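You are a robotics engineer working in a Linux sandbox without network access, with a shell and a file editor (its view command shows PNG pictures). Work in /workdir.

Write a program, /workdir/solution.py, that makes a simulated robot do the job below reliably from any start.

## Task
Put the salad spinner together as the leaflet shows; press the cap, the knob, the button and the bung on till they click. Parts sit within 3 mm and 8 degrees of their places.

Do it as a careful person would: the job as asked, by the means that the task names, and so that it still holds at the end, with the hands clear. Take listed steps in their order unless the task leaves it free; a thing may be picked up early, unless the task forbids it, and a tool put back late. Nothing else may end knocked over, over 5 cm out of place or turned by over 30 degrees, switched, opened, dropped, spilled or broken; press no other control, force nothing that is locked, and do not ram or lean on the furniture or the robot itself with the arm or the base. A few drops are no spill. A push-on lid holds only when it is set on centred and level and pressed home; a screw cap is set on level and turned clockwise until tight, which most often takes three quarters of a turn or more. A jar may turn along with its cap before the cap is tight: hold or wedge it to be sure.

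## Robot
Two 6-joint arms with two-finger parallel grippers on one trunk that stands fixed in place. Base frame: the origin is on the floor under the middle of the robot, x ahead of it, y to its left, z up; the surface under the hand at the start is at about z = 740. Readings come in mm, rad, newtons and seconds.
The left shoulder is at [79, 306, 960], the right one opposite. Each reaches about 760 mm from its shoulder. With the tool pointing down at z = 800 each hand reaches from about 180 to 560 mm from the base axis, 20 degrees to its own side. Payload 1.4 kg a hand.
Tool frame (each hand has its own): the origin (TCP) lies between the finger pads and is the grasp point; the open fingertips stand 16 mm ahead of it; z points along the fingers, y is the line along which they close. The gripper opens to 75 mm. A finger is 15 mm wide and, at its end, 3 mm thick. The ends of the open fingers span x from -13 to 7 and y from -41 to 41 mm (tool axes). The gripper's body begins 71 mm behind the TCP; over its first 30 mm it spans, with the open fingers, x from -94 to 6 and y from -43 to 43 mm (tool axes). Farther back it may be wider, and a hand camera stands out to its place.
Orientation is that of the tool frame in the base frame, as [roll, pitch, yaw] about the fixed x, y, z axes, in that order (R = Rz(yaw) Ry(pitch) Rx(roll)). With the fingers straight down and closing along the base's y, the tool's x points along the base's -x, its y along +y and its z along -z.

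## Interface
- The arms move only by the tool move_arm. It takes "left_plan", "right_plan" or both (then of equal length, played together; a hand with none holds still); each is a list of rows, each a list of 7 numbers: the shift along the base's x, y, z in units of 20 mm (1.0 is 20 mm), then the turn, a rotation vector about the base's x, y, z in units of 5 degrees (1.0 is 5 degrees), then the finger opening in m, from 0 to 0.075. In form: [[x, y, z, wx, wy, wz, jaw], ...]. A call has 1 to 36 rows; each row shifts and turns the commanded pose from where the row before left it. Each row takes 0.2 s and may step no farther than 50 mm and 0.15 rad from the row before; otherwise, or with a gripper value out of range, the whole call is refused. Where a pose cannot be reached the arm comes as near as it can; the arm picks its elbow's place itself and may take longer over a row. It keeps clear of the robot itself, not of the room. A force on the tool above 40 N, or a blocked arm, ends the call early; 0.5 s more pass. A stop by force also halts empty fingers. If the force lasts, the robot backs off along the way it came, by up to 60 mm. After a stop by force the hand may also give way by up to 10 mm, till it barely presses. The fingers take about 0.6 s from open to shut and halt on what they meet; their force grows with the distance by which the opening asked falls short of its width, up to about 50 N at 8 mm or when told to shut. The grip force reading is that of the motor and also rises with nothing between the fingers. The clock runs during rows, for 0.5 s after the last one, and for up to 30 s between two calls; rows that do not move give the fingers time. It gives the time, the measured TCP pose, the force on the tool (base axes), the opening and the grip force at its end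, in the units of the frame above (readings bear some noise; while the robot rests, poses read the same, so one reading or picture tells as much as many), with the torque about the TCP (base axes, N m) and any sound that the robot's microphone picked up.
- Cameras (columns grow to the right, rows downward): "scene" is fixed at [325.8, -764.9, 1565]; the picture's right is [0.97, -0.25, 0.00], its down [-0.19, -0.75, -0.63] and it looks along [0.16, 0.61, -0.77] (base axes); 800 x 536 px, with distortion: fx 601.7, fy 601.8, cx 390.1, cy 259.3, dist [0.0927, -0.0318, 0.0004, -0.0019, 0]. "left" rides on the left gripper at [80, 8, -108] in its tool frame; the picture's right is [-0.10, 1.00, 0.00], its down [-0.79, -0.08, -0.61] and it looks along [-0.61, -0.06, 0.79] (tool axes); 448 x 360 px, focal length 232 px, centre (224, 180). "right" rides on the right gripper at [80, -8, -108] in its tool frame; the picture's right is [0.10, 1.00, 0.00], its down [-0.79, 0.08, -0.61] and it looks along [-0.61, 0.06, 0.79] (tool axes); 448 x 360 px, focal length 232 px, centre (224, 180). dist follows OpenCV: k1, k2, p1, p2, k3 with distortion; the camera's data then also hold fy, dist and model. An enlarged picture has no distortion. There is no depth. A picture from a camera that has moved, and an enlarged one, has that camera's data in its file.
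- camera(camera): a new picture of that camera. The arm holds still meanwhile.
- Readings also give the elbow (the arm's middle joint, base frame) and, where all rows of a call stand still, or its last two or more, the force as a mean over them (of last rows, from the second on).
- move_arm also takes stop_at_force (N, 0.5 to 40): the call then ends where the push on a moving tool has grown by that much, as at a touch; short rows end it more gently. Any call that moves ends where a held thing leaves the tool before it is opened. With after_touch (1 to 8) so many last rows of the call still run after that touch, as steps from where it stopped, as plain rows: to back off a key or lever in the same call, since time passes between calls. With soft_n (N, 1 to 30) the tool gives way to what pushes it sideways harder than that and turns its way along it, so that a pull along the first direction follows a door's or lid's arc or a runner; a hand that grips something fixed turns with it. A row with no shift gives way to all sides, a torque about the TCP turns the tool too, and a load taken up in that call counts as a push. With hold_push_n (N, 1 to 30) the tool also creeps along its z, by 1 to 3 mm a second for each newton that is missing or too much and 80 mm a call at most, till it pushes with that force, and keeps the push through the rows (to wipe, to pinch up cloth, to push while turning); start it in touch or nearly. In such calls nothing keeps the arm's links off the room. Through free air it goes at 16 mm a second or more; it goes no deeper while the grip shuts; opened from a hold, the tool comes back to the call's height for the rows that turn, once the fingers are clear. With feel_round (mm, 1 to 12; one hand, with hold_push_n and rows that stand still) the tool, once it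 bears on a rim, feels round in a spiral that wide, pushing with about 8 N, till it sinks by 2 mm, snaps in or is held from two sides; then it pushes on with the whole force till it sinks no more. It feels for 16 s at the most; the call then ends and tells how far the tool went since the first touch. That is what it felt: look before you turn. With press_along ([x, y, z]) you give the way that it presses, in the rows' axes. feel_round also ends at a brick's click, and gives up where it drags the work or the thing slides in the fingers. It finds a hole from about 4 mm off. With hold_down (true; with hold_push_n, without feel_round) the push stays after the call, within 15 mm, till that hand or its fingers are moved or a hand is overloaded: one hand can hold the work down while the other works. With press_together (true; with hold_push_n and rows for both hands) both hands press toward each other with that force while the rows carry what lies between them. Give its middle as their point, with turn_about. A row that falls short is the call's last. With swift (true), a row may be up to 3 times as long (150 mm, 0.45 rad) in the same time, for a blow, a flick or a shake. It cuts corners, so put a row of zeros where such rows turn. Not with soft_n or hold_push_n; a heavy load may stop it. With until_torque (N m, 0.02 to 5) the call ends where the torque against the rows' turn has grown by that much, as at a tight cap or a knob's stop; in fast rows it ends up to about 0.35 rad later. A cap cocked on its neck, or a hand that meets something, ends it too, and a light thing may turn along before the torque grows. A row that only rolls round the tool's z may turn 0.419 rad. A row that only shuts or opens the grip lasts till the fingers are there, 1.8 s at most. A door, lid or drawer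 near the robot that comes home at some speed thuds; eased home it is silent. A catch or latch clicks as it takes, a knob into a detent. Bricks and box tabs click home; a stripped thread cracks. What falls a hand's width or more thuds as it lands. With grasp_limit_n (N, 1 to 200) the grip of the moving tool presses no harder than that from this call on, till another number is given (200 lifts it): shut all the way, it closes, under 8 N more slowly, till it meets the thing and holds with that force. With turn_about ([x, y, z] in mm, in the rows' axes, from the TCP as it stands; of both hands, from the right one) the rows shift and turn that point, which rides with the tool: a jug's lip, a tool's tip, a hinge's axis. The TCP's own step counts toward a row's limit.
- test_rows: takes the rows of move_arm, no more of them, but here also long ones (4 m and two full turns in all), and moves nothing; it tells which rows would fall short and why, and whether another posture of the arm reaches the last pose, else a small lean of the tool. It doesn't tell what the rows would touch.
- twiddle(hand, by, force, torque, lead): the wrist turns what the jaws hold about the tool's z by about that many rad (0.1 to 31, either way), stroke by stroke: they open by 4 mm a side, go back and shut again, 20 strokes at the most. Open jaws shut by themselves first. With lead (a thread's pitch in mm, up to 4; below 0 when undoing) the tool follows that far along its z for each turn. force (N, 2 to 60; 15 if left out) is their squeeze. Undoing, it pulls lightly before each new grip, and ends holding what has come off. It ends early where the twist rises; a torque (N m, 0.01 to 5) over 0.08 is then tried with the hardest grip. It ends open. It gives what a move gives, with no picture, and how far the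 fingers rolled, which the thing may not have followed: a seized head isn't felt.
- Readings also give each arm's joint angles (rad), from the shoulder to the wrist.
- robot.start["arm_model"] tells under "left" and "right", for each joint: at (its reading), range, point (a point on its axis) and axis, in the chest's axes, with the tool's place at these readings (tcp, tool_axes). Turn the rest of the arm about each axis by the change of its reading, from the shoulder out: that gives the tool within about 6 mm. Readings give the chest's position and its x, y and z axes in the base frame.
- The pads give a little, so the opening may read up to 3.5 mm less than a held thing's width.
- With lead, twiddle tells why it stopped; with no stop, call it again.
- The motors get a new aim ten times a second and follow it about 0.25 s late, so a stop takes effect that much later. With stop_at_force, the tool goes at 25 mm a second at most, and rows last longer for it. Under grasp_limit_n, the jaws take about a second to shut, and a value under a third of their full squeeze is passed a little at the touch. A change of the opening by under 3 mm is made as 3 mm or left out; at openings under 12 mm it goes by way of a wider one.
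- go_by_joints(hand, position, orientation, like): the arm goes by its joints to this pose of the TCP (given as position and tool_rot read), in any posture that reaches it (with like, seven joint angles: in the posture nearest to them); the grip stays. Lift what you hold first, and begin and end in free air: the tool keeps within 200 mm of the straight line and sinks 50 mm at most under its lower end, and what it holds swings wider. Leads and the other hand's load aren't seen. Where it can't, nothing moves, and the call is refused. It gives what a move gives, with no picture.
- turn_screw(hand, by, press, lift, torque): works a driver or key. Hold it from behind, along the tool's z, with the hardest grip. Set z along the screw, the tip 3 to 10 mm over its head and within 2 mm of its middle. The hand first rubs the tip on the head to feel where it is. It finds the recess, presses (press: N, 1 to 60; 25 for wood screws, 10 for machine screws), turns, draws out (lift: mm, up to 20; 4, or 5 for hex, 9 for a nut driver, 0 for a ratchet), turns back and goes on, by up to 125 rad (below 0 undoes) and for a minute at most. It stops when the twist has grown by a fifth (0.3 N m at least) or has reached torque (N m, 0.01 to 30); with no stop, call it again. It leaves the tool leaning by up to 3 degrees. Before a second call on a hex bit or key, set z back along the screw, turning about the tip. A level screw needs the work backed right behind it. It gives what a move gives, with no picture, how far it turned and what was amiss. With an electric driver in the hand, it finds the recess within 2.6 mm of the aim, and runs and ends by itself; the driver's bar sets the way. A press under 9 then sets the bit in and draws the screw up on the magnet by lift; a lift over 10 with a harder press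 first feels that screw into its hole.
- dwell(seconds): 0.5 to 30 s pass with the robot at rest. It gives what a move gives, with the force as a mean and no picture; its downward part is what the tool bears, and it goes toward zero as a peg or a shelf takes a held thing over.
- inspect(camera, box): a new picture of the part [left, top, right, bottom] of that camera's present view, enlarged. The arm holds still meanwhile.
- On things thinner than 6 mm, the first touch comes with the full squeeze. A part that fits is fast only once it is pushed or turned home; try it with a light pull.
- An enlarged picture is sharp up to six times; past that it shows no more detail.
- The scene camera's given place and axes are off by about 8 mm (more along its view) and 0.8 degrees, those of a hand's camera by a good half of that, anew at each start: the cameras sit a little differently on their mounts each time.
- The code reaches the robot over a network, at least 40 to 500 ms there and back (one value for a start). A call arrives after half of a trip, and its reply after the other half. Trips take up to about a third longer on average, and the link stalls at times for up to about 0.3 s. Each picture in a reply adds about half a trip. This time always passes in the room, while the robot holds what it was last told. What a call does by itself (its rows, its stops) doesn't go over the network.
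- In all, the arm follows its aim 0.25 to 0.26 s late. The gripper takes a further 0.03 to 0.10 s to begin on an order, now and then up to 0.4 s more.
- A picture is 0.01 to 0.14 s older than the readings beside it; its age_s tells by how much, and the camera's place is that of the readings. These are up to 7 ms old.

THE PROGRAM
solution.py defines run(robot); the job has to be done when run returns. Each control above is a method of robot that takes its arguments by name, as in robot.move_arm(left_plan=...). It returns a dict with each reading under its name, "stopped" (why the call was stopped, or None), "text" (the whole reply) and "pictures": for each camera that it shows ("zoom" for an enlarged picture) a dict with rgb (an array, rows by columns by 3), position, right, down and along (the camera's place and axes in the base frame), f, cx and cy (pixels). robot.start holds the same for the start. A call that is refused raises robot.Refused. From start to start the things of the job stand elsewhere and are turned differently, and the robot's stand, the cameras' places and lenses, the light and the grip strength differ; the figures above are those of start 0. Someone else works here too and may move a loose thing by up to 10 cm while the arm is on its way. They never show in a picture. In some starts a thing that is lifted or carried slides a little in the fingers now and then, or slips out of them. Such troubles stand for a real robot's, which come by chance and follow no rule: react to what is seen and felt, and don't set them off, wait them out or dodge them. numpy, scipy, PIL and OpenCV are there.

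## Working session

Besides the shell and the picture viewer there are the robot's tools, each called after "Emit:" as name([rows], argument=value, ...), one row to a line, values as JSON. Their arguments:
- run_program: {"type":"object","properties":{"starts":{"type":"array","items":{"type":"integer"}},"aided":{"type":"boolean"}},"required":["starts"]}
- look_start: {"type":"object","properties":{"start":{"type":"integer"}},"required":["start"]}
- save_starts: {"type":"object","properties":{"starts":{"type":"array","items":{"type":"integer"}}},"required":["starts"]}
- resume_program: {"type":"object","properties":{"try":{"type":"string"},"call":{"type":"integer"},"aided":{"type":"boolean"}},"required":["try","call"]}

Start 0 reads:
time: 0.0
left_position: [300.0, 391.1, 983.3]
left_tool_rot: [3.136, -0.01, -3.131]
left_contact_force: [0.5, -0.4, -0.2]
left_ft_torque: [-0.01, 0.03, 0.01]
left_width: 75.0
left_finger_force: 0.0
left_joint angles: [-0.307, 0.105, 0.0, 1.703, 1.34, 1.58, -0.297]
left_elbow: [106.0, 314.0, 1223.2]
right_position: [295.0, -263.0, 1034.0]
right_tool_rot: [3.134, 0.005, -3.133]
right_contact_force: [-0.5, 0.5, -0.5]
right_ft_torque: [0.0, -0.01, 0.0]
right_width: 75.0
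right_finger_force: 0.0
right_joint angles: [0.129, 0.049, 0.0, 1.559, 1.527, 1.566, 0.122]
right_elbow: [91.9, -296.2, 1224.1]
chest position: [0.0, -0.1, 960.0]
chest axes: [[1.0, 0.0, 0.0], [0.0, 1.0, 0.0], [0.0, 0.0, 1.0]]
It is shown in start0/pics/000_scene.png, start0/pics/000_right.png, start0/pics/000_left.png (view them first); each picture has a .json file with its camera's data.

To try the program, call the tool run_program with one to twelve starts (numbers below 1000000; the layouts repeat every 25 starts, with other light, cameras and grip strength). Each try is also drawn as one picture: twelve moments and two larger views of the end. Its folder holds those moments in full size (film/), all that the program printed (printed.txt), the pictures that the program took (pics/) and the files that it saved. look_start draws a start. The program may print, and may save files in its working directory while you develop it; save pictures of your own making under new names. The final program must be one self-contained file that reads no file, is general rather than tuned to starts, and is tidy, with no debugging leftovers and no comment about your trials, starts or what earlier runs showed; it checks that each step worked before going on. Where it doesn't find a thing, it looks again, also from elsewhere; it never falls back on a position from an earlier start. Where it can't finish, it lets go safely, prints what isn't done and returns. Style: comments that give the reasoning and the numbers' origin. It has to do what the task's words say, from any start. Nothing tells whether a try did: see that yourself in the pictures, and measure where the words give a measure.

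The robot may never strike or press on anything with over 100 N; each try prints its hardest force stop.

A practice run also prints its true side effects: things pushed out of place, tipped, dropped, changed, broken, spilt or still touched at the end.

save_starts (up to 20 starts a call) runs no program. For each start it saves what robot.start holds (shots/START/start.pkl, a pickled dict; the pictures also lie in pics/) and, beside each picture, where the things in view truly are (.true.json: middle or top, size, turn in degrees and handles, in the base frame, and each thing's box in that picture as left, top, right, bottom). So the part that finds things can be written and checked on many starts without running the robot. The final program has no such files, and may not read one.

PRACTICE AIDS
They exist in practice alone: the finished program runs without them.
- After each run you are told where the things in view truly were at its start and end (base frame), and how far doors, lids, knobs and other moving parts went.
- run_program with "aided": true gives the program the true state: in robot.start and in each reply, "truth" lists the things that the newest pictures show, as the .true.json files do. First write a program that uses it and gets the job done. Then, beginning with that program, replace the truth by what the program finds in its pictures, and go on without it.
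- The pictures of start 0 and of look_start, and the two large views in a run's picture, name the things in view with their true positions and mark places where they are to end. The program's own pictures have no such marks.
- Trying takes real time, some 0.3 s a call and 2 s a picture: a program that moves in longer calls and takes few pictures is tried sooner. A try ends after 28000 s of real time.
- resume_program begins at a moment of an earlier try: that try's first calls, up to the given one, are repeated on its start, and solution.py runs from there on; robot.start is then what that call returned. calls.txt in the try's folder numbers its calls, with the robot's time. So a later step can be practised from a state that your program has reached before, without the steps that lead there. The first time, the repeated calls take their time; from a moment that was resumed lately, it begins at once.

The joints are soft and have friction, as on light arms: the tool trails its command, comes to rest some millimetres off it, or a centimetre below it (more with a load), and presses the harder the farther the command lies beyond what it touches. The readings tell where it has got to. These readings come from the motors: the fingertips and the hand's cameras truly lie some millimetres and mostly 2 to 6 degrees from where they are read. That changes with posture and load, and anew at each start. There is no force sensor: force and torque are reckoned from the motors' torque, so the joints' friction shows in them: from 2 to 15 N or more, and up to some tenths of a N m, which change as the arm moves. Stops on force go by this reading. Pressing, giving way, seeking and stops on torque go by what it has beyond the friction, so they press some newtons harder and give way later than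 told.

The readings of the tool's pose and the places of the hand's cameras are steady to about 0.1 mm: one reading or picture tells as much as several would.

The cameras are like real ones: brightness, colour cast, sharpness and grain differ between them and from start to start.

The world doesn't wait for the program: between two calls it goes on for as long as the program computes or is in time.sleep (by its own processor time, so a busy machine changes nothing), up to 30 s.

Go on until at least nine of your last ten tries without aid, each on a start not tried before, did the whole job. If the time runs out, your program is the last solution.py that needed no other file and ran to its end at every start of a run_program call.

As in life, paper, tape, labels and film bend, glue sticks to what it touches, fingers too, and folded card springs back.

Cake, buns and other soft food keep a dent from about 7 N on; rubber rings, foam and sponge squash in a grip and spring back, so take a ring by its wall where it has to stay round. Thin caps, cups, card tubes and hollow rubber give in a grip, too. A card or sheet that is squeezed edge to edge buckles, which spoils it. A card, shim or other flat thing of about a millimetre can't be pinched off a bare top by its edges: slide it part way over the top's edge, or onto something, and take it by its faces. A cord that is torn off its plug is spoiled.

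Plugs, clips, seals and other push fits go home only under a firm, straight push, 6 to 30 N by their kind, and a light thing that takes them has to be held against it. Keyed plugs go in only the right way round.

```bash
cd /workdir && ls -laR . | head -50 && cat start0/pics/*.json && nproc && free -g && python3 -V
```

```text
.:
total 16
drwxr-xr-x  4 agent agent 4096 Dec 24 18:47 .
drwxr-xr-x 22 root  root  4096 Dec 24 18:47 ..
drwxr-xr-x  2 agent agent 4096 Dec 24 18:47 pics
drwxr-xr-x  3 agent agent 4096 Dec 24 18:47 start0

./pics:
total 8
drwxr-xr-x 2 agent agent 4096 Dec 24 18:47 .
drwxr-xr-x 4 agent agent 4096 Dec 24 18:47 ..

./start0:
total 12
drwxr-xr-x 3 agent agent 4096 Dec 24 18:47 .
drwxr-xr-x 4 agent agent 4096 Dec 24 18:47 ..
drwxr-xr-x 2 agent agent 4096 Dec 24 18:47 pics

./start0/pics:
total 1000
drwxr-xr-x 2 agent agent   4096 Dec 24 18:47 .
drwxr-xr-x 3 agent agent   4096 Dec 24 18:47 ..
-rw-r--r-- 1 agent agent    197 Jan  1  1970 000_left.json
-rw-r--r-- 1 agent agent 207004 Jan  1  1970 000_left.png
-rw-r--r-- 1 agent agent    196 Jan  1  1970 000_right.json
-rw-r--r-- 1 agent agent 234830 Jan  1  1970 000_right.png
-rw-r--r-- 1 agent agent    275 Jan  1  1970 000_scene.json
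-rw-r--r-- 1 agent agent 554532 Jan  1  1970 000_scene.png
{"position": [220.5, 397.6, 1091.7], "right": [0.0879, 0.9961, 0.0048], "down": [0.7941, -0.0731, 0.6033], "along": [0.6014, -0.0492, -0.7974], "f": 232.5, "cx": 224.0, "cy": 180.0, "age_s": 0.047}{"position": [214.1, -270.9, 1140.7], "right": [-0.1045, 0.9945, 0.0053], "down": [0.7833, 0.079, 0.6167], "along": [0.6129, 0.0686, -0.7872], "f": 232.5, "cx": 224.0, "cy": 180.0, "age_s": 0.043}{"position": [325.8, -764.9, 1565.0], "right": [0.969, -0.2473, 0.0], "down": [-0.1913, -0.7498, -0.6334], "along": [0.1566, 0.6138, -0.7738], "f": 601.7, "cx": 390.1, "cy": 259.3, "fy": 601.8, "dist": [0.0927, -0.0318, 0.0004, -0.0019, 0], "model": "radial", "age_s": 0.095}2
               total        used        free      shared  buff/cache   available
Mem:               3           0           3           0           0           3
Swap:              0           0           0
Python 3.13.15
```

View /workdir/start0/pics/000_scene.png

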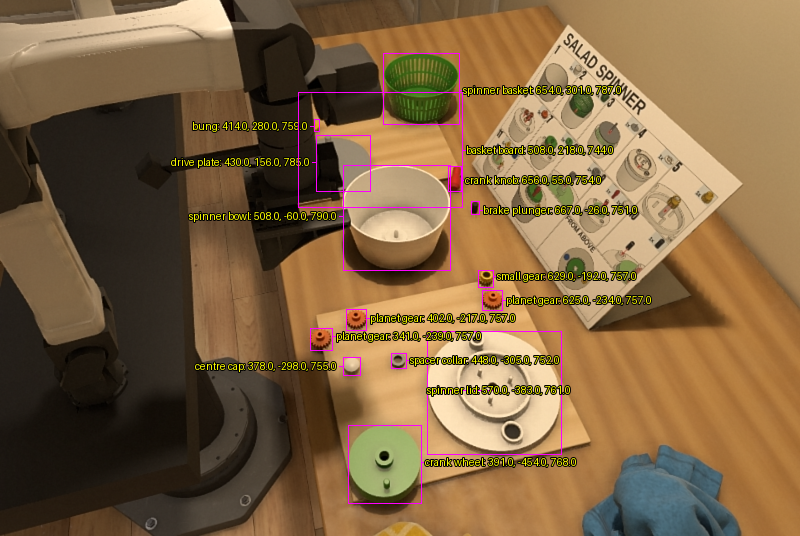

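View /workdir/start0/pics/000_right.png

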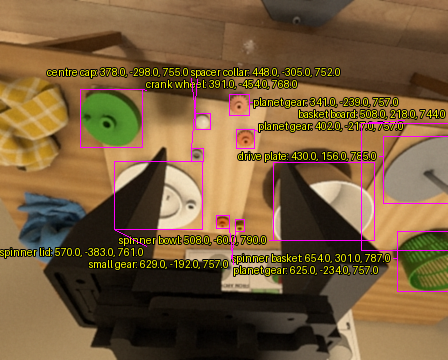

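View /workdir/start0/pics/000_left.png

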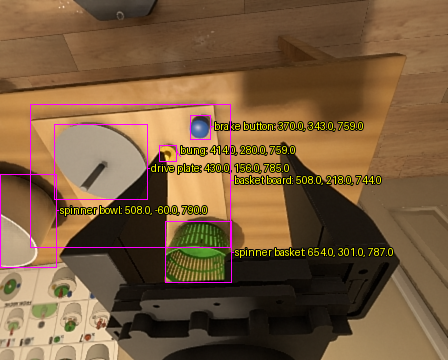

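```bash
cd /workdir && cat > solution.py <<'EOF'
import numpy as np, pickle
from PIL import Image
def run(robot):
    print({k:(v if k not in('pictures',) else None) for k,v in robot.start.items()})
    print([m for m in dir(robot) if not m.startswith('__')])
    for i,b in enumerate([[480,10,750,340],[530,20,660,130],[590,70,720,180],[630,130,750,250],[480,90,600,200],[540,140,660,250],[540,220,670,335],[420,320,570,460],[340,415,430,510]]):
        r=robot.inspect(camera='scene',box=b)
        p=r['pictures']['zoom']
        print(r['text'], p['rgb'].shape, {k:v for k,v in p.items() if k!='rgb'})
        Image.fromarray(p['rgb']).save(f'zoom{i}.png')
EOF
```

```text
(no output)
```

Emit:
run_program(starts=[0], aided=true)

```text
start 0: the program ran to its end; ended at 3 s after 9 calls; force stops 0; side effects: none; picture: runs/001_start0/film.png
truly, at the start (base frame, mm): spinner bowl middle [508.0, -60.0, 790.0], turned -90.0 degrees; spinner basket middle [654.0, 301.0, 787.0], turned -57.0 degrees; drive plate middle [430.0, 156.0, 785.0], turned -90.0 degrees; spinner lid middle [570.0, -383.0, 761.0], turned -90.0 degrees; small gear middle [629.0, -192.0, 757.0], turned -168.0 degrees; planet gear middle [625.0, -234.0, 757.0], turned 8.0 degrees; planet gear middle [341.0, -239.0, 757.0], turned 1.0 degrees; planet gear middle [402.0, -217.0, 757.0], turned 171.0 degrees; crank wheel middle [391.0, -454.0, 768.0], turned -98.0 degrees; spacer collar middle [448.0, -305.0, 752.0], turned 109.0 degrees; brake plunger middle [667.0, -26.0, 751.0], turned -83.0 degrees; centre cap middle [378.0, -298.0, 755.0], turned -90.0 degrees; crank knob middle [656.0, 55.0, 754.0], turned -27.0 degrees; brake button middle [370.0, 343.0, 759.0],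 turned -66.0 degrees; bung middle [414.0, 280.0, 759.0], turned -179.0 degrees; basket board middle [508.0, 218.0, 744.0], turned -90.0 degrees
truly, at the end (base frame, mm): spinner bowl middle [508.0, -60.0, 790.0], turned -90.0 degrees; spinner basket middle [654.0, 301.0, 787.0], turned -57.0 degrees; drive plate middle [430.0, 156.0, 785.0], turned -90.0 degrees; spinner lid middle [570.0, -383.0, 761.0], turned -90.0 degrees; small gear middle [629.0, -192.0, 757.0], turned -168.0 degrees; planet gear middle [625.0, -234.0, 757.0], turned 8.0 degrees; planet gear middle [341.0, -239.0, 757.0], turned 1.0 degrees; planet gear middle [402.0, -217.0, 757.0], turned 171.0 degrees; crank wheel middle [391.0, -454.0, 768.0], turned -98.0 degrees; spacer collar middle [448.0, -305.0, 752.0], turned 109.0 degrees; brake plunger middle [667.0, -26.0, 751.0], turned -83.0 degrees; centre cap middle [378.0, -298.0, 755.0], turned -90.0 degrees; crank knob middle [656.0, 55.0, 754.0], turned -27.0 degrees; brake button middle [370.0, 343.0, 759.0], turned -66.0 degrees; bung middle [414.0, 280.0, 759.0], turned -179.0 degrees; basket board middle [508.0, 218.0, 744.0], turned -90.0 degrees
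ay([-0.1913, -0.7498, -0.6334]), 'along': array([ 0.1566,  0.6138, -0.7738]), 'f': 992.5, 'cx': 125.9, 'cy': 404.9, 'age_s': 0.108}
4.96 times; it has an f, cx and cy of its own (538, 800, 3) {'position': array([ 325.8, -764.9, 1565. ]), 'right': array([ 0.969 , -0.2473,  0.    ]), 'down': array([-0.1913, -0.7498, -0.6334]), 'along': array([ 0.1566,  0.6138, -0.7738]), 'f': 2984.8, 'cx': -600.1, 'cy': 1167.5, 'age_s': 0.069}
4.94 times; it has an f, cx and cy of its own (538, 800, 3) {'position': array([ 325.8, -764.9, 1565. ]), 'right': array([ 0.969 , -0.2473,  0.    ]), 'down': array([-0.1913, -0.7498, -0.6334]), 'along': array([ 0.1566,  0.6138, -0.7738]), 'f': 2973.6, 'cx': -884.3, 'cy': 920.8, 'age_s': 0.107}
4.55 times; it has an f, cx and cy of its own (538, 800, 3) {'position': array([ 325.8, -764.9, 1565. ]), 'right': array([ 0.969 , -0.2473,  0.    ]), 'down': array([-0.1913, -0.7498, -0.6334]), 'along': array([ 0.1566,  0.6138, -0.7738]), 'f': 2737.1, 'cx': -936.8, 'cy': 579.1, 'age_s': 0.087}
4.92 times; it has an f, cx and cy of its own (538, 800, 3) {'position': array([ 325.8, -764.9, 1565. ]), 'right': array([ 0.969 , -0.2473,  0.    ]), 'down': array([-0.1913, -0.7498, -0.6334]), 'along': array([ 0.1566,  0.6138, -0.7738]), 'f': 2962.5, 'cx': -331.6, 'cy': 826.9, 'age_s': 0.058}
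4.93 times; it has an f, cx and cy of its own (538, 800, 3) {'position': array([ 325.8, -764.9, 1565. ]), 'right': array([ 0.969 , -0.2473,  0.    ]), 'down': array([-0.1913, -0.7498, -0.6334]), 'along': array([ 0.1566,  0.6138, -0.7738]), 'f': 2964.7, 'cx': -622.2, 'cy': 583.0, 'age_s': 0.076}
4.70 times; it has an f, cx and cy of its own (538, 800, 3) {'position': array([ 325.8, -764.9, 1565. ]), 'right': array([ 0.969 , -0.2473,  0.    ]), 'down': array([-0.1913, -0.7498, -0.6334]), 'along': array([ 0.1566,  0.6138, -0.7738]), 'f': 2829.0, 'cx': -598.4, 'cy': 184.0, 'age_s': 0.083}
3.88 times; it has an f, cx and cy of its own (538, 800, 3) {'position': array([ 325.8, -764.9, 1565. ]), 'right': array([ 0.969 , -0.2473,  0.    ]), 'down': array([-0.1913, -0.7498, -0.6334]), 'along': array([ 0.1566,  0.6138, -0.7738]), 'f': 2336.4, 'cx': -4.7, 'cy': -234.0, 'age_s': 0.094}
5.82 times; it has an f, cx and cy of its own (538, 800, 3) {'position': array([ 325.8, -764.9, 1565. ]), 'right': array([ 0.969 , -0.2473,  0.    ]), 'down': array([-0.1913, -0.7498, -0.6334]), 'along': array([ 0.1566,  0.6138, -0.7738]), 'f': 3502.6, 'cx': 428.9, 'cy': -899.8, 'age_s': 0.075}
```

Emit:
save_starts(starts=[0,1,2,3,4,5,6,7,8,9,10,11,12,13,14,15,16,17,18,19])

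```text
shots/0: start.pkl, pics/000_scene.true.json, pics/000_right.true.json, pics/000_left.true.json
shots/1: start.pkl, pics/000_scene.true.json, pics/000_right.true.json, pics/000_left.true.json
shots/2: start.pkl, pics/000_scene.true.json, pics/000_right.true.json, pics/000_left.true.json
shots/3: start.pkl, pics/000_scene.true.json, pics/000_right.true.json, pics/000_left.true.json
shots/4: start.pkl, pics/000_scene.true.json, pics/000_right.true.json, pics/000_left.true.json
shots/5: start.pkl, pics/000_scene.true.json, pics/000_right.true.json, pics/000_left.true.json
shots/6: start.pkl, pics/000_scene.true.json, pics/000_right.true.json, pics/000_left.true.json
shots/7: start.pkl, pics/000_scene.true.json, pics/000_right.true.json, pics/000_left.true.json
shots/8: start.pkl, pics/000_scene.true.json, pics/000_right.true.json, pics/000_left.true.json
shots/9: start.pkl, pics/000_scene.true.json, pics/000_right.true.json, pics/000_left.true.json
shots/10: start.pkl, pics/000_scene.true.json, pics/000_right.true.json, pics/000_left.true.json
shots/11: start.pkl, pics/000_scene.true.json, pics/000_right.true.json, pics/000_left.true.json
shots/12: start.pkl, pics/000_scene.true.json, pics/000_right.true.json, pics/000_left.true.json
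shots/13: start.pkl, pics/000_scene.true.json, pics/000_right.true.json, pics/000_left.true.json
shots/14: start.pkl, pics/000_scene.true.json, pics/000_right.true.json, pics/000_left.true.json
shots/15: start.pkl, pics/000_scene.true.json, pics/000_right.true.json, pics/000_left.true.json
shots/16: start.pkl, pics/000_scene.true.json, pics/000_right.true.json, pics/000_left.true.json
shots/17: start.pkl, pics/000_scene.true.json, pics/000_right.true.json, pics/000_left.true.json
shots/18: start.pkl, pics/000_scene.true.json, pics/000_right.true.json, pics/000_left.true.json
shots/19: start.pkl, pics/000_scene.true.json, pics/000_right.true.json, pics/000_left.true.json
```

```bash
cd /workdir && ls -R runs | head -60; head -c 14000 runs/001_start0/printed.txt; cat runs/001_start0/calls.txt; ls shots/0 shots/0/pics
```

```text
runs:
001_start0

runs/001_start0:
calls.txt
film
film.png
pics
printed.txt
solution.py
zoom0.png
zoom1.png
zoom2.png
zoom3.png
zoom4.png
zoom5.png
zoom6.png
zoom7.png
zoom8.png

runs/001_start0/film:
00_0s.png
01_0s.png
02_0s.png
03_0s.png
04_0s.png
05_0s.png
06_3s.png
07_3s.png
08_3s.png
09_3s.png
10_3s.png
11_3s.png

runs/001_start0/pics:
000_left.json
000_left.png
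000_right.json
000_right.png
000_scene.json
000_scene.png
001_zoom.json
001_zoom.png
002_zoom.json
002_zoom.png
003_zoom.json
003_zoom.png
004_zoom.json
004_zoom.png
005_zoom.json
005_zoom.png
006_zoom.json
006_zoom.png
007_zoom.json
007_zoom.png
008_zoom.json
008_zoom.png
009_zoom.json
009_zoom.png
{'stopped': None, 'text': 'time: 0.0\nleft_position: [300.0, 391.1, 983.3]\nleft_tool_rot: [3.136, -0.01, -3.131]\nleft_contact_force: [0.5, -0.4, -0.2]\nleft_ft_torque: [-0.01, 0.03, 0.01]\nleft_width: 75.0\nleft_finger_force: 0.0\nleft_joint angles: [-0.307, 0.105, 0.0, 1.703, 1.34, 1.58, -0.297]\nleft_elbow: [106.0, 314.0, 1223.2]\nright_position: [295.0, -263.0, 1034.0]\nright_tool_rot: [3.134, 0.005, -3.133]\nright_contact_force: [-0.5, 0.5, -0.5]\nright_ft_torque: [0.0, -0.01, 0.0]\nright_width: 75.0\nright_finger_force: 0.0\nright_joint angles: [0.129, 0.049, 0.0, 1.559, 1.527, 1.566, 0.122]\nright_elbow: [91.9, -296.2, 1224.1]\nchest position: [0.0, -0.1, 960.0]\nchest axes: [[1.0, 0.0, 0.0], [0.0, 1.0, 0.0], [0.0, 0.0, 1.0]]', 'time': 0.0, 'left_position': [300.0, 391.1, 983.3], 'left_tool_rot': [3.136, -0.01, -3.131], 'left_contact_force': [0.5, -0.4, -0.2], 'left_ft_torque': [-0.01, 0.03, 0.01], 'left_width': 75.0, 'left_finger_force': 0.0, 'left_joint angles': [-0.307, 0.105, 0.0, 1.703, 1.34, 1.58, -0.297], 'left_elbow': [106.0, 314.0, 1223.2], 'right_position': [295.0, -263.0, 1034.0], 'right_tool_rot': [3.134, 0.005, -3.133], 'right_contact_force': [-0.5, 0.5, -0.5], 'right_ft_torque': [0.0, -0.01, 0.0], 'right_width': 75.0, 'right_finger_force': 0.0, 'right_joint angles': [0.129, 0.049, 0.0, 1.559, 1.527, 1.566, 0.122], 'right_elbow': [91.9, -296.2, 1224.1], 'chest position': [0.0, -0.1, 960.0], 'chest axes': [[1.0, 0.0, 0.0], [0.0, 1.0, 0.0], [0.0, 0.0, 1.0]],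 'truth': [{'name': 'spinner bowl', 'centre': [508.0, -60.0, 790.0], 'size': [180.0, 180.0, 100.0], 'yaw': -90.0, 'tilt': 0, 'foot_top_z': [740.0, 840.0]}, {'name': 'spinner basket', 'centre': [654.0, 301.0, 787.0], 'size': [156.0, 156.0, 78.0], 'yaw': -57.0, 'tilt': 0, 'foot_top_z': [748.0, 826.0]}, {'name': 'drive plate', 'centre': [430.0, 156.0, 785.0], 'size': [158.0, 158.0, 74.0], 'yaw': -90.0, 'tilt': 0, 'foot_top_z': [748.0, 822.0]}, {'name': 'spinner lid', 'centre': [570.0, -383.0, 761.0], 'size': [190.0, 190.0, 27.0], 'yaw': -90.0, 'tilt': 0, 'foot_top_z': [748.0, 775.0]}, {'name': 'small gear', 'centre': [629.0, -192.0, 757.0], 'size': [20.0, 20.0, 19.0], 'yaw': -168.0, 'tilt': 0, 'foot_top_z': [748.0, 767.0]}, {'name': 'planet gear', 'centre': [625.0, -234.0, 757.0], 'size': [29.0, 29.0, 19.0], 'yaw': 8.0, 'tilt': 0, 'foot_top_z': [748.0, 767.0]}, {'name': 'planet gear', 'centre': [341.0, -239.0, 757.0], 'size': [29.0, 29.0, 19.0], 'yaw': 1.0, 'tilt': 0, 'foot_top_z': [748.0, 767.0]}, {'name': 'planet gear', 'centre': [402.0, -217.0, 757.0], 'size': [29.0, 29.0, 19.0], 'yaw': 171.0, 'tilt': 0, 'foot_top_z': [748.0, 767.0]}, {'name': 'crank wheel', 'centre': [391.0, -454.0, 768.0], 'size': [94.0, 94.0, 41.0], 'yaw': -98.0, 'tilt': 0, 'foot_top_z': [748.0, 789.0]}, {'name': 'spacer collar', 'centre': [448.0, -305.0, 752.0], 'size': [22.0, 22.0, 9.0], 'yaw': 109.0, 'tilt': 0, 'foot_top_z': [748.0, 757.0]}, {'name': 'brake plunger', 'centre': [667.0, -26.0, 751.0], 'size': [12.0, 12.0, 23.0], 'yaw': -83.0, 'tilt': 0, 'foot_top_z': [740.0, 763.0]}, {'name': 'centre cap', 'centre': [378.0, -298.0, 755.0], 'size': [24.0, 24.0, 15.0], 'yaw': -90.0, 'tilt': 0, 'foot_top_z': [748.0, 763.0]}, {'name': 'crank knob', 'centre': [656.0, 55.0, 754.0], 'size': [23.0, 23.0, 49.0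], 'yaw': -27.0, 'tilt': 98, 'foot_top_z': [737.0, 771.0]}, {'name': 'brake button', 'centre': [370.0, 343.0, 759.0], 'size': [30.0, 30.0, 23.0], 'yaw': -66.0, 'tilt': 0, 'foot_top_z': [748.0, 771.0]}, {'name': 'bung', 'centre': [414.0, 280.0, 759.0], 'size': [29.0, 29.0, 23.0], 'yaw': -179.0, 'tilt': 0, 'foot_top_z': [748.0, 771.0]}, {'name': 'basket board', 'centre': [508.0, 218.0, 744.0], 'size': [300.0, 335.0, 8.0], 'yaw': -90.0, 'tilt': 0, 'foot_top_z': [740.0, 748.0]}], 'pictures': None, 'arm_model': {'left': {'at': [-0.30805, 0.10542, 0.0, 1.70327, 1.34059, 1.57917, -0.29723], 'range': [[-2.58309, 3.01942], [-1.53589, 2.05949], [0.0, 0.0], [0.03491, 3.05433], [-1.53589, 1.53589], [0.03491, 3.10669], [-2.05949, 2.05949]], 'point': [[60.0, 300.0, -40.9], [79.1, 306.0, 0.0], [79.1, 306.0, 0.0], [105.5, 314.5, 262.5], [345.9, 390.9, 263.1], [383.0, 402.7, 188.8], [345.0, 391.0, 153.8]], 'axis': [[0.0, 0.0, -1.0], [-0.3031, 0.9529, 0.0], [0.0, 0.0, 0.0], [-0.3031, 0.9529, 0.0], [-0.3031, 0.9529, 0.0], [0.9529, 0.3031, -0.0075], [0.0097, -0.0057, 0.9999]], 'slides': [False, False, False, False, False, False, False], 'tcp': [299.7, 391.2, 23.3], 'tool_axes': [[-0.9999, -0.0108, 0.0096], [-0.0107, 0.9999, 0.0058], [-0.0097, 0.0057, -0.9999]]}, 'right': {'at': [0.12968, 0.04817, 0.0, 1.55928, 1.52734, 1.56539, 0.12147], 'range': [[-2.58309, 3.01942], [-1.53589, 2.05949], [0.0, 0.0], [0.03491, 3.05433], [-1.53589, 1.53589], [0.03491, 3.10669], [-2.05949, 2.05949]], 'point': [[60.0, -300.0, -40.9], [79.8, -297.4, 0.0], [79.8, -297.4, 0.0], [92.4, -295.7, 263.7], [337.4, -263.8, 314.7], [377.1, -258.6, 240.9], [338.1, -263.5, 205.4]], 'axis': [[0.0, 0.0, 1.0], [-0.1293, 0.9916, 0.0], [0.0, 0.0, 0.0], [-0.1293, 0.9916, 0.0], [-0.1293, 0.9916, 0.0], [-0.9916, -0.1293, -0.0068],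 [0.006, 0.0062, -1.0]], 'slides': [False, False, False, False, False, False, False], 'tcp': [294.9, -263.1, 74.1], 'tool_axes': [[-1.0, -0.0082, -0.0061], [-0.0083, 0.9999, 0.0062], [0.006, 0.0062, -1.0]]}}}
['Refused', '_answer', '_n', 'start']
1.65 times; it has an f, cx and cy of its own (538, 800, 3) {'position': array([ 325.8, -764.9, 1565. ]), 'right': array([ 0.969 , -0.2473,  0.    ]), 'down': array([-0.1913, -0.7498, -0.6334]), 'along': array([ 0.1566,  0.6138, -0.7738]), 'f': 992.5, 'cx': 125.9, 'cy': 404.9, 'age_s': 0.108}
4.96 times; it has an f, cx and cy of its own (538, 800, 3) {'position': array([ 325.8, -764.9, 1565. ]), 'right': array([ 0.969 , -0.2473,  0.    ]), 'down': array([-0.1913, -0.7498, -0.6334]), 'along': array([ 0.1566,  0.6138, -0.7738]), 'f': 2984.8, 'cx': -600.1, 'cy': 1167.5, 'age_s': 0.069}
4.94 times; it has an f, cx and cy of its own (538, 800, 3) {'position': array([ 325.8, -764.9, 1565. ]), 'right': array([ 0.969 , -0.2473,  0.    ]), 'down': array([-0.1913, -0.7498, -0.6334]), 'along': array([ 0.1566,  0.6138, -0.7738]), 'f': 2973.6, 'cx': -884.3, 'cy': 920.8, 'age_s': 0.107}
4.55 times; it has an f, cx and cy of its own (538, 800, 3) {'position': array([ 325.8, -764.9, 1565. ]), 'right': array([ 0.969 , -0.2473,  0.    ]), 'down': array([-0.1913, -0.7498, -0.6334]), 'along': array([ 0.1566,  0.6138, -0.7738]), 'f': 2737.1, 'cx': -936.8, 'cy': 579.1, 'age_s': 0.087}
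4.92 times; it has an f, cx and cy of its own (538, 800, 3) {'position': array([ 325.8, -764.9, 1565. ]), 'right': array([ 0.969 , -0.2473,  0.    ]), 'down': array([-0.1913, -0.7498, -0.6334]), 'along': array([ 0.1566,  0.6138, -0.7738]), 'f': 2962.5, 'cx': -331.6, 'cy': 826.9, 'age_s': 0.058}
4.93 times; it has an f, cx and cy of its own (538, 800, 3) {'position': array([ 325.8, -764.9, 1565. ]), 'right': array([ 0.969 , -0.2473,  0.    ]), 'down': array([-0.1913, -0.7498, -0.6334]), 'along': array([ 0.1566,  0.6138, -0.7738]), 'f': 2964.7, 'cx': -622.2, 'cy': 583.0, 'age_s': 0.076}
4.70 times; it has an f, cx and cy of its own (538, 800, 3) {'position': array([ 325.8, -764.9, 1565. ]), 'right': array([ 0.969 , -0.2473,  0.    ]), 'down': array([-0.1913, -0.7498, -0.6334]), 'along': array([ 0.1566,  0.6138, -0.7738]), 'f': 2829.0, 'cx': -598.4, 'cy': 184.0, 'age_s': 0.083}
3.88 times; it has an f, cx and cy of its own (538, 800, 3) {'position': array([ 325.8, -764.9, 1565. ]), 'right': array([ 0.969 , -0.2473,  0.    ]), 'down': array([-0.1913, -0.7498, -0.6334]), 'along': array([ 0.1566,  0.6138, -0.7738]), 'f': 2336.4, 'cx': -4.7, 'cy': -234.0, 'age_s': 0.094}
5.82 times; it has an f, cx and cy of its own (538, 800, 3) {'position': array([ 325.8, -764.9, 1565. ]), 'right': array([ 0.969 , -0.2473,  0.    ]), 'down': array([-0.1913, -0.7498, -0.6334]), 'along': array([ 0.1566,  0.6138, -0.7738]), 'f': 3502.6, 'cx': 428.9, 'cy': -899.8, 'age_s': 0.075}
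1 0.1 s inspect
2 0.4 s inspect
3 0.8 s inspect
4 1.2 s inspect
5 1.6 s inspect
6 1.9 s inspect
7 2.5 s inspect
8 2.9 s inspect
9 3.2 s inspect
shots/0:
pics
start.pkl

shots/0/pics:
000_left.json
000_left.png
000_left.true.json
000_right.json
000_right.png
000_right.true.json
000_scene.json
000_scene.png
000_scene.true.json
```

View /workdir/runs/001_start0/zoom0.png

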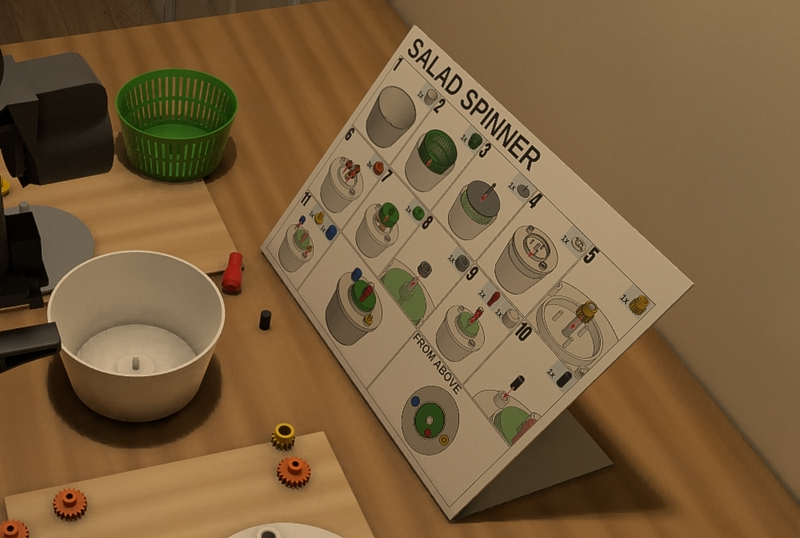

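View /workdir/runs/001_start0/zoom1.png

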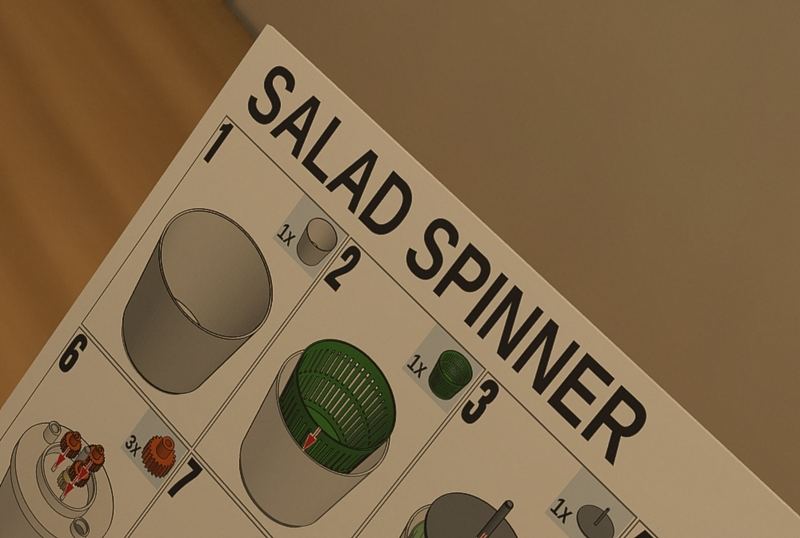

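View /workdir/runs/001_start0/zoom7.png

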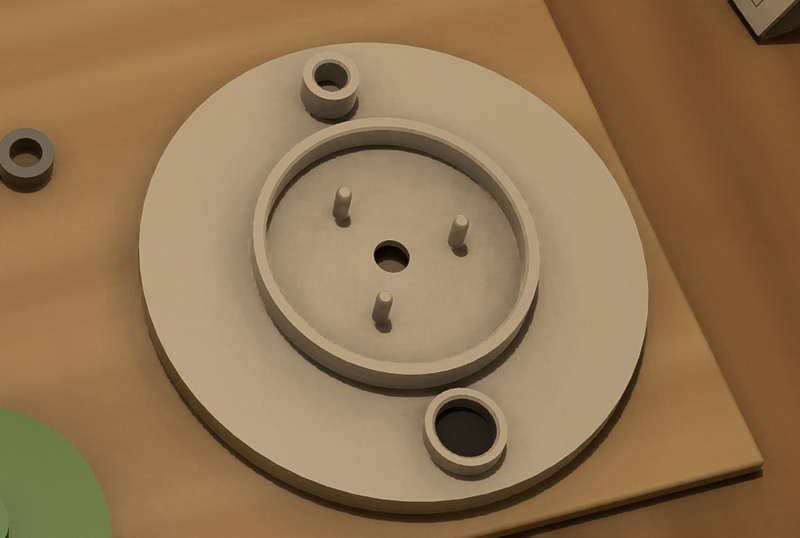

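View /workdir/runs/001_start0/film.png

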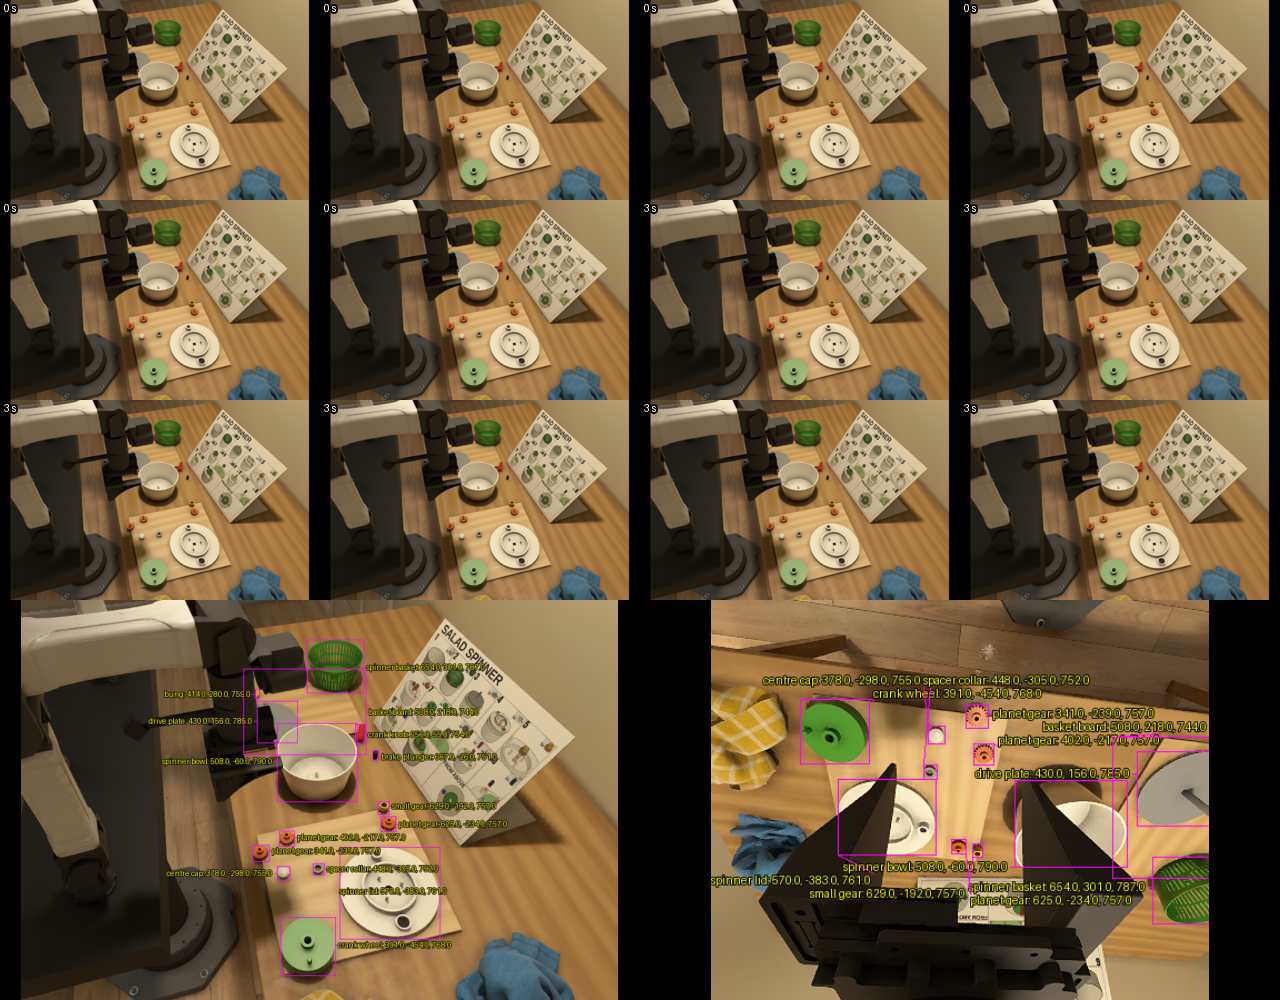

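```bash
cd /workdir && mkdir -p tmp && cat > tmp/rect.py <<'EOF'
import numpy as np, cv2, json
R='runs/001_start0/pics/'
def cam(i): return json.load(open(R+f'{i:03d}_zoom.json'))
c0=cam(1)
src=np.float32([[414,25],[694,284],[451,519],[261,248]])
n=(src-[c0['cx'],c0['cy']])/c0['f']
W,H=2400,1750
Hm=cv2.getPerspectiveTransform(np.float32([[0,0],[W,0],[W,H],[0,H]]),np.float32(n))
out=np.zeros((H,W,3),np.uint8)
for i in range(1,8):
    c=cam(i); im=cv2.imread(R+f'{i:03d}_zoom.png')
    K=np.array([[c['f'],0,c['cx']],[0,c['f'],c['cy']],[0,0,1]])
    w=cv2.warpPerspective(im,K@Hm,(W,H),flags=cv2.INTER_CUBIC|cv2.WARP_INVERSE_MAP)
    m=cv2.warpPerspective(np.ones(im.shape[:2],np.uint8),K@Hm,(W,H),flags=cv2.INTER_NEAREST|cv2.WARP_INVERSE_MAP)
    m=cv2.erode(m,np.ones((9,9)))>0
    w=w.astype(float); 
    g=np.percentile(w[m],85,axis=0); w=np.clip(w/g*220,0,255)
    out[m]=w[m]
cv2.imwrite('tmp/leaf.png',out)
cv2.imwrite('tmp/leaf_a.png',out[150:1250,:1450])
cv2.imwrite('tmp/leaf_b.png',out[150:1250,950:])
cv2.imwrite('tmp/leaf_c.png',out[1150:,:])
EOF
python3 tmp/rect.py
```

```text
(no output)
```

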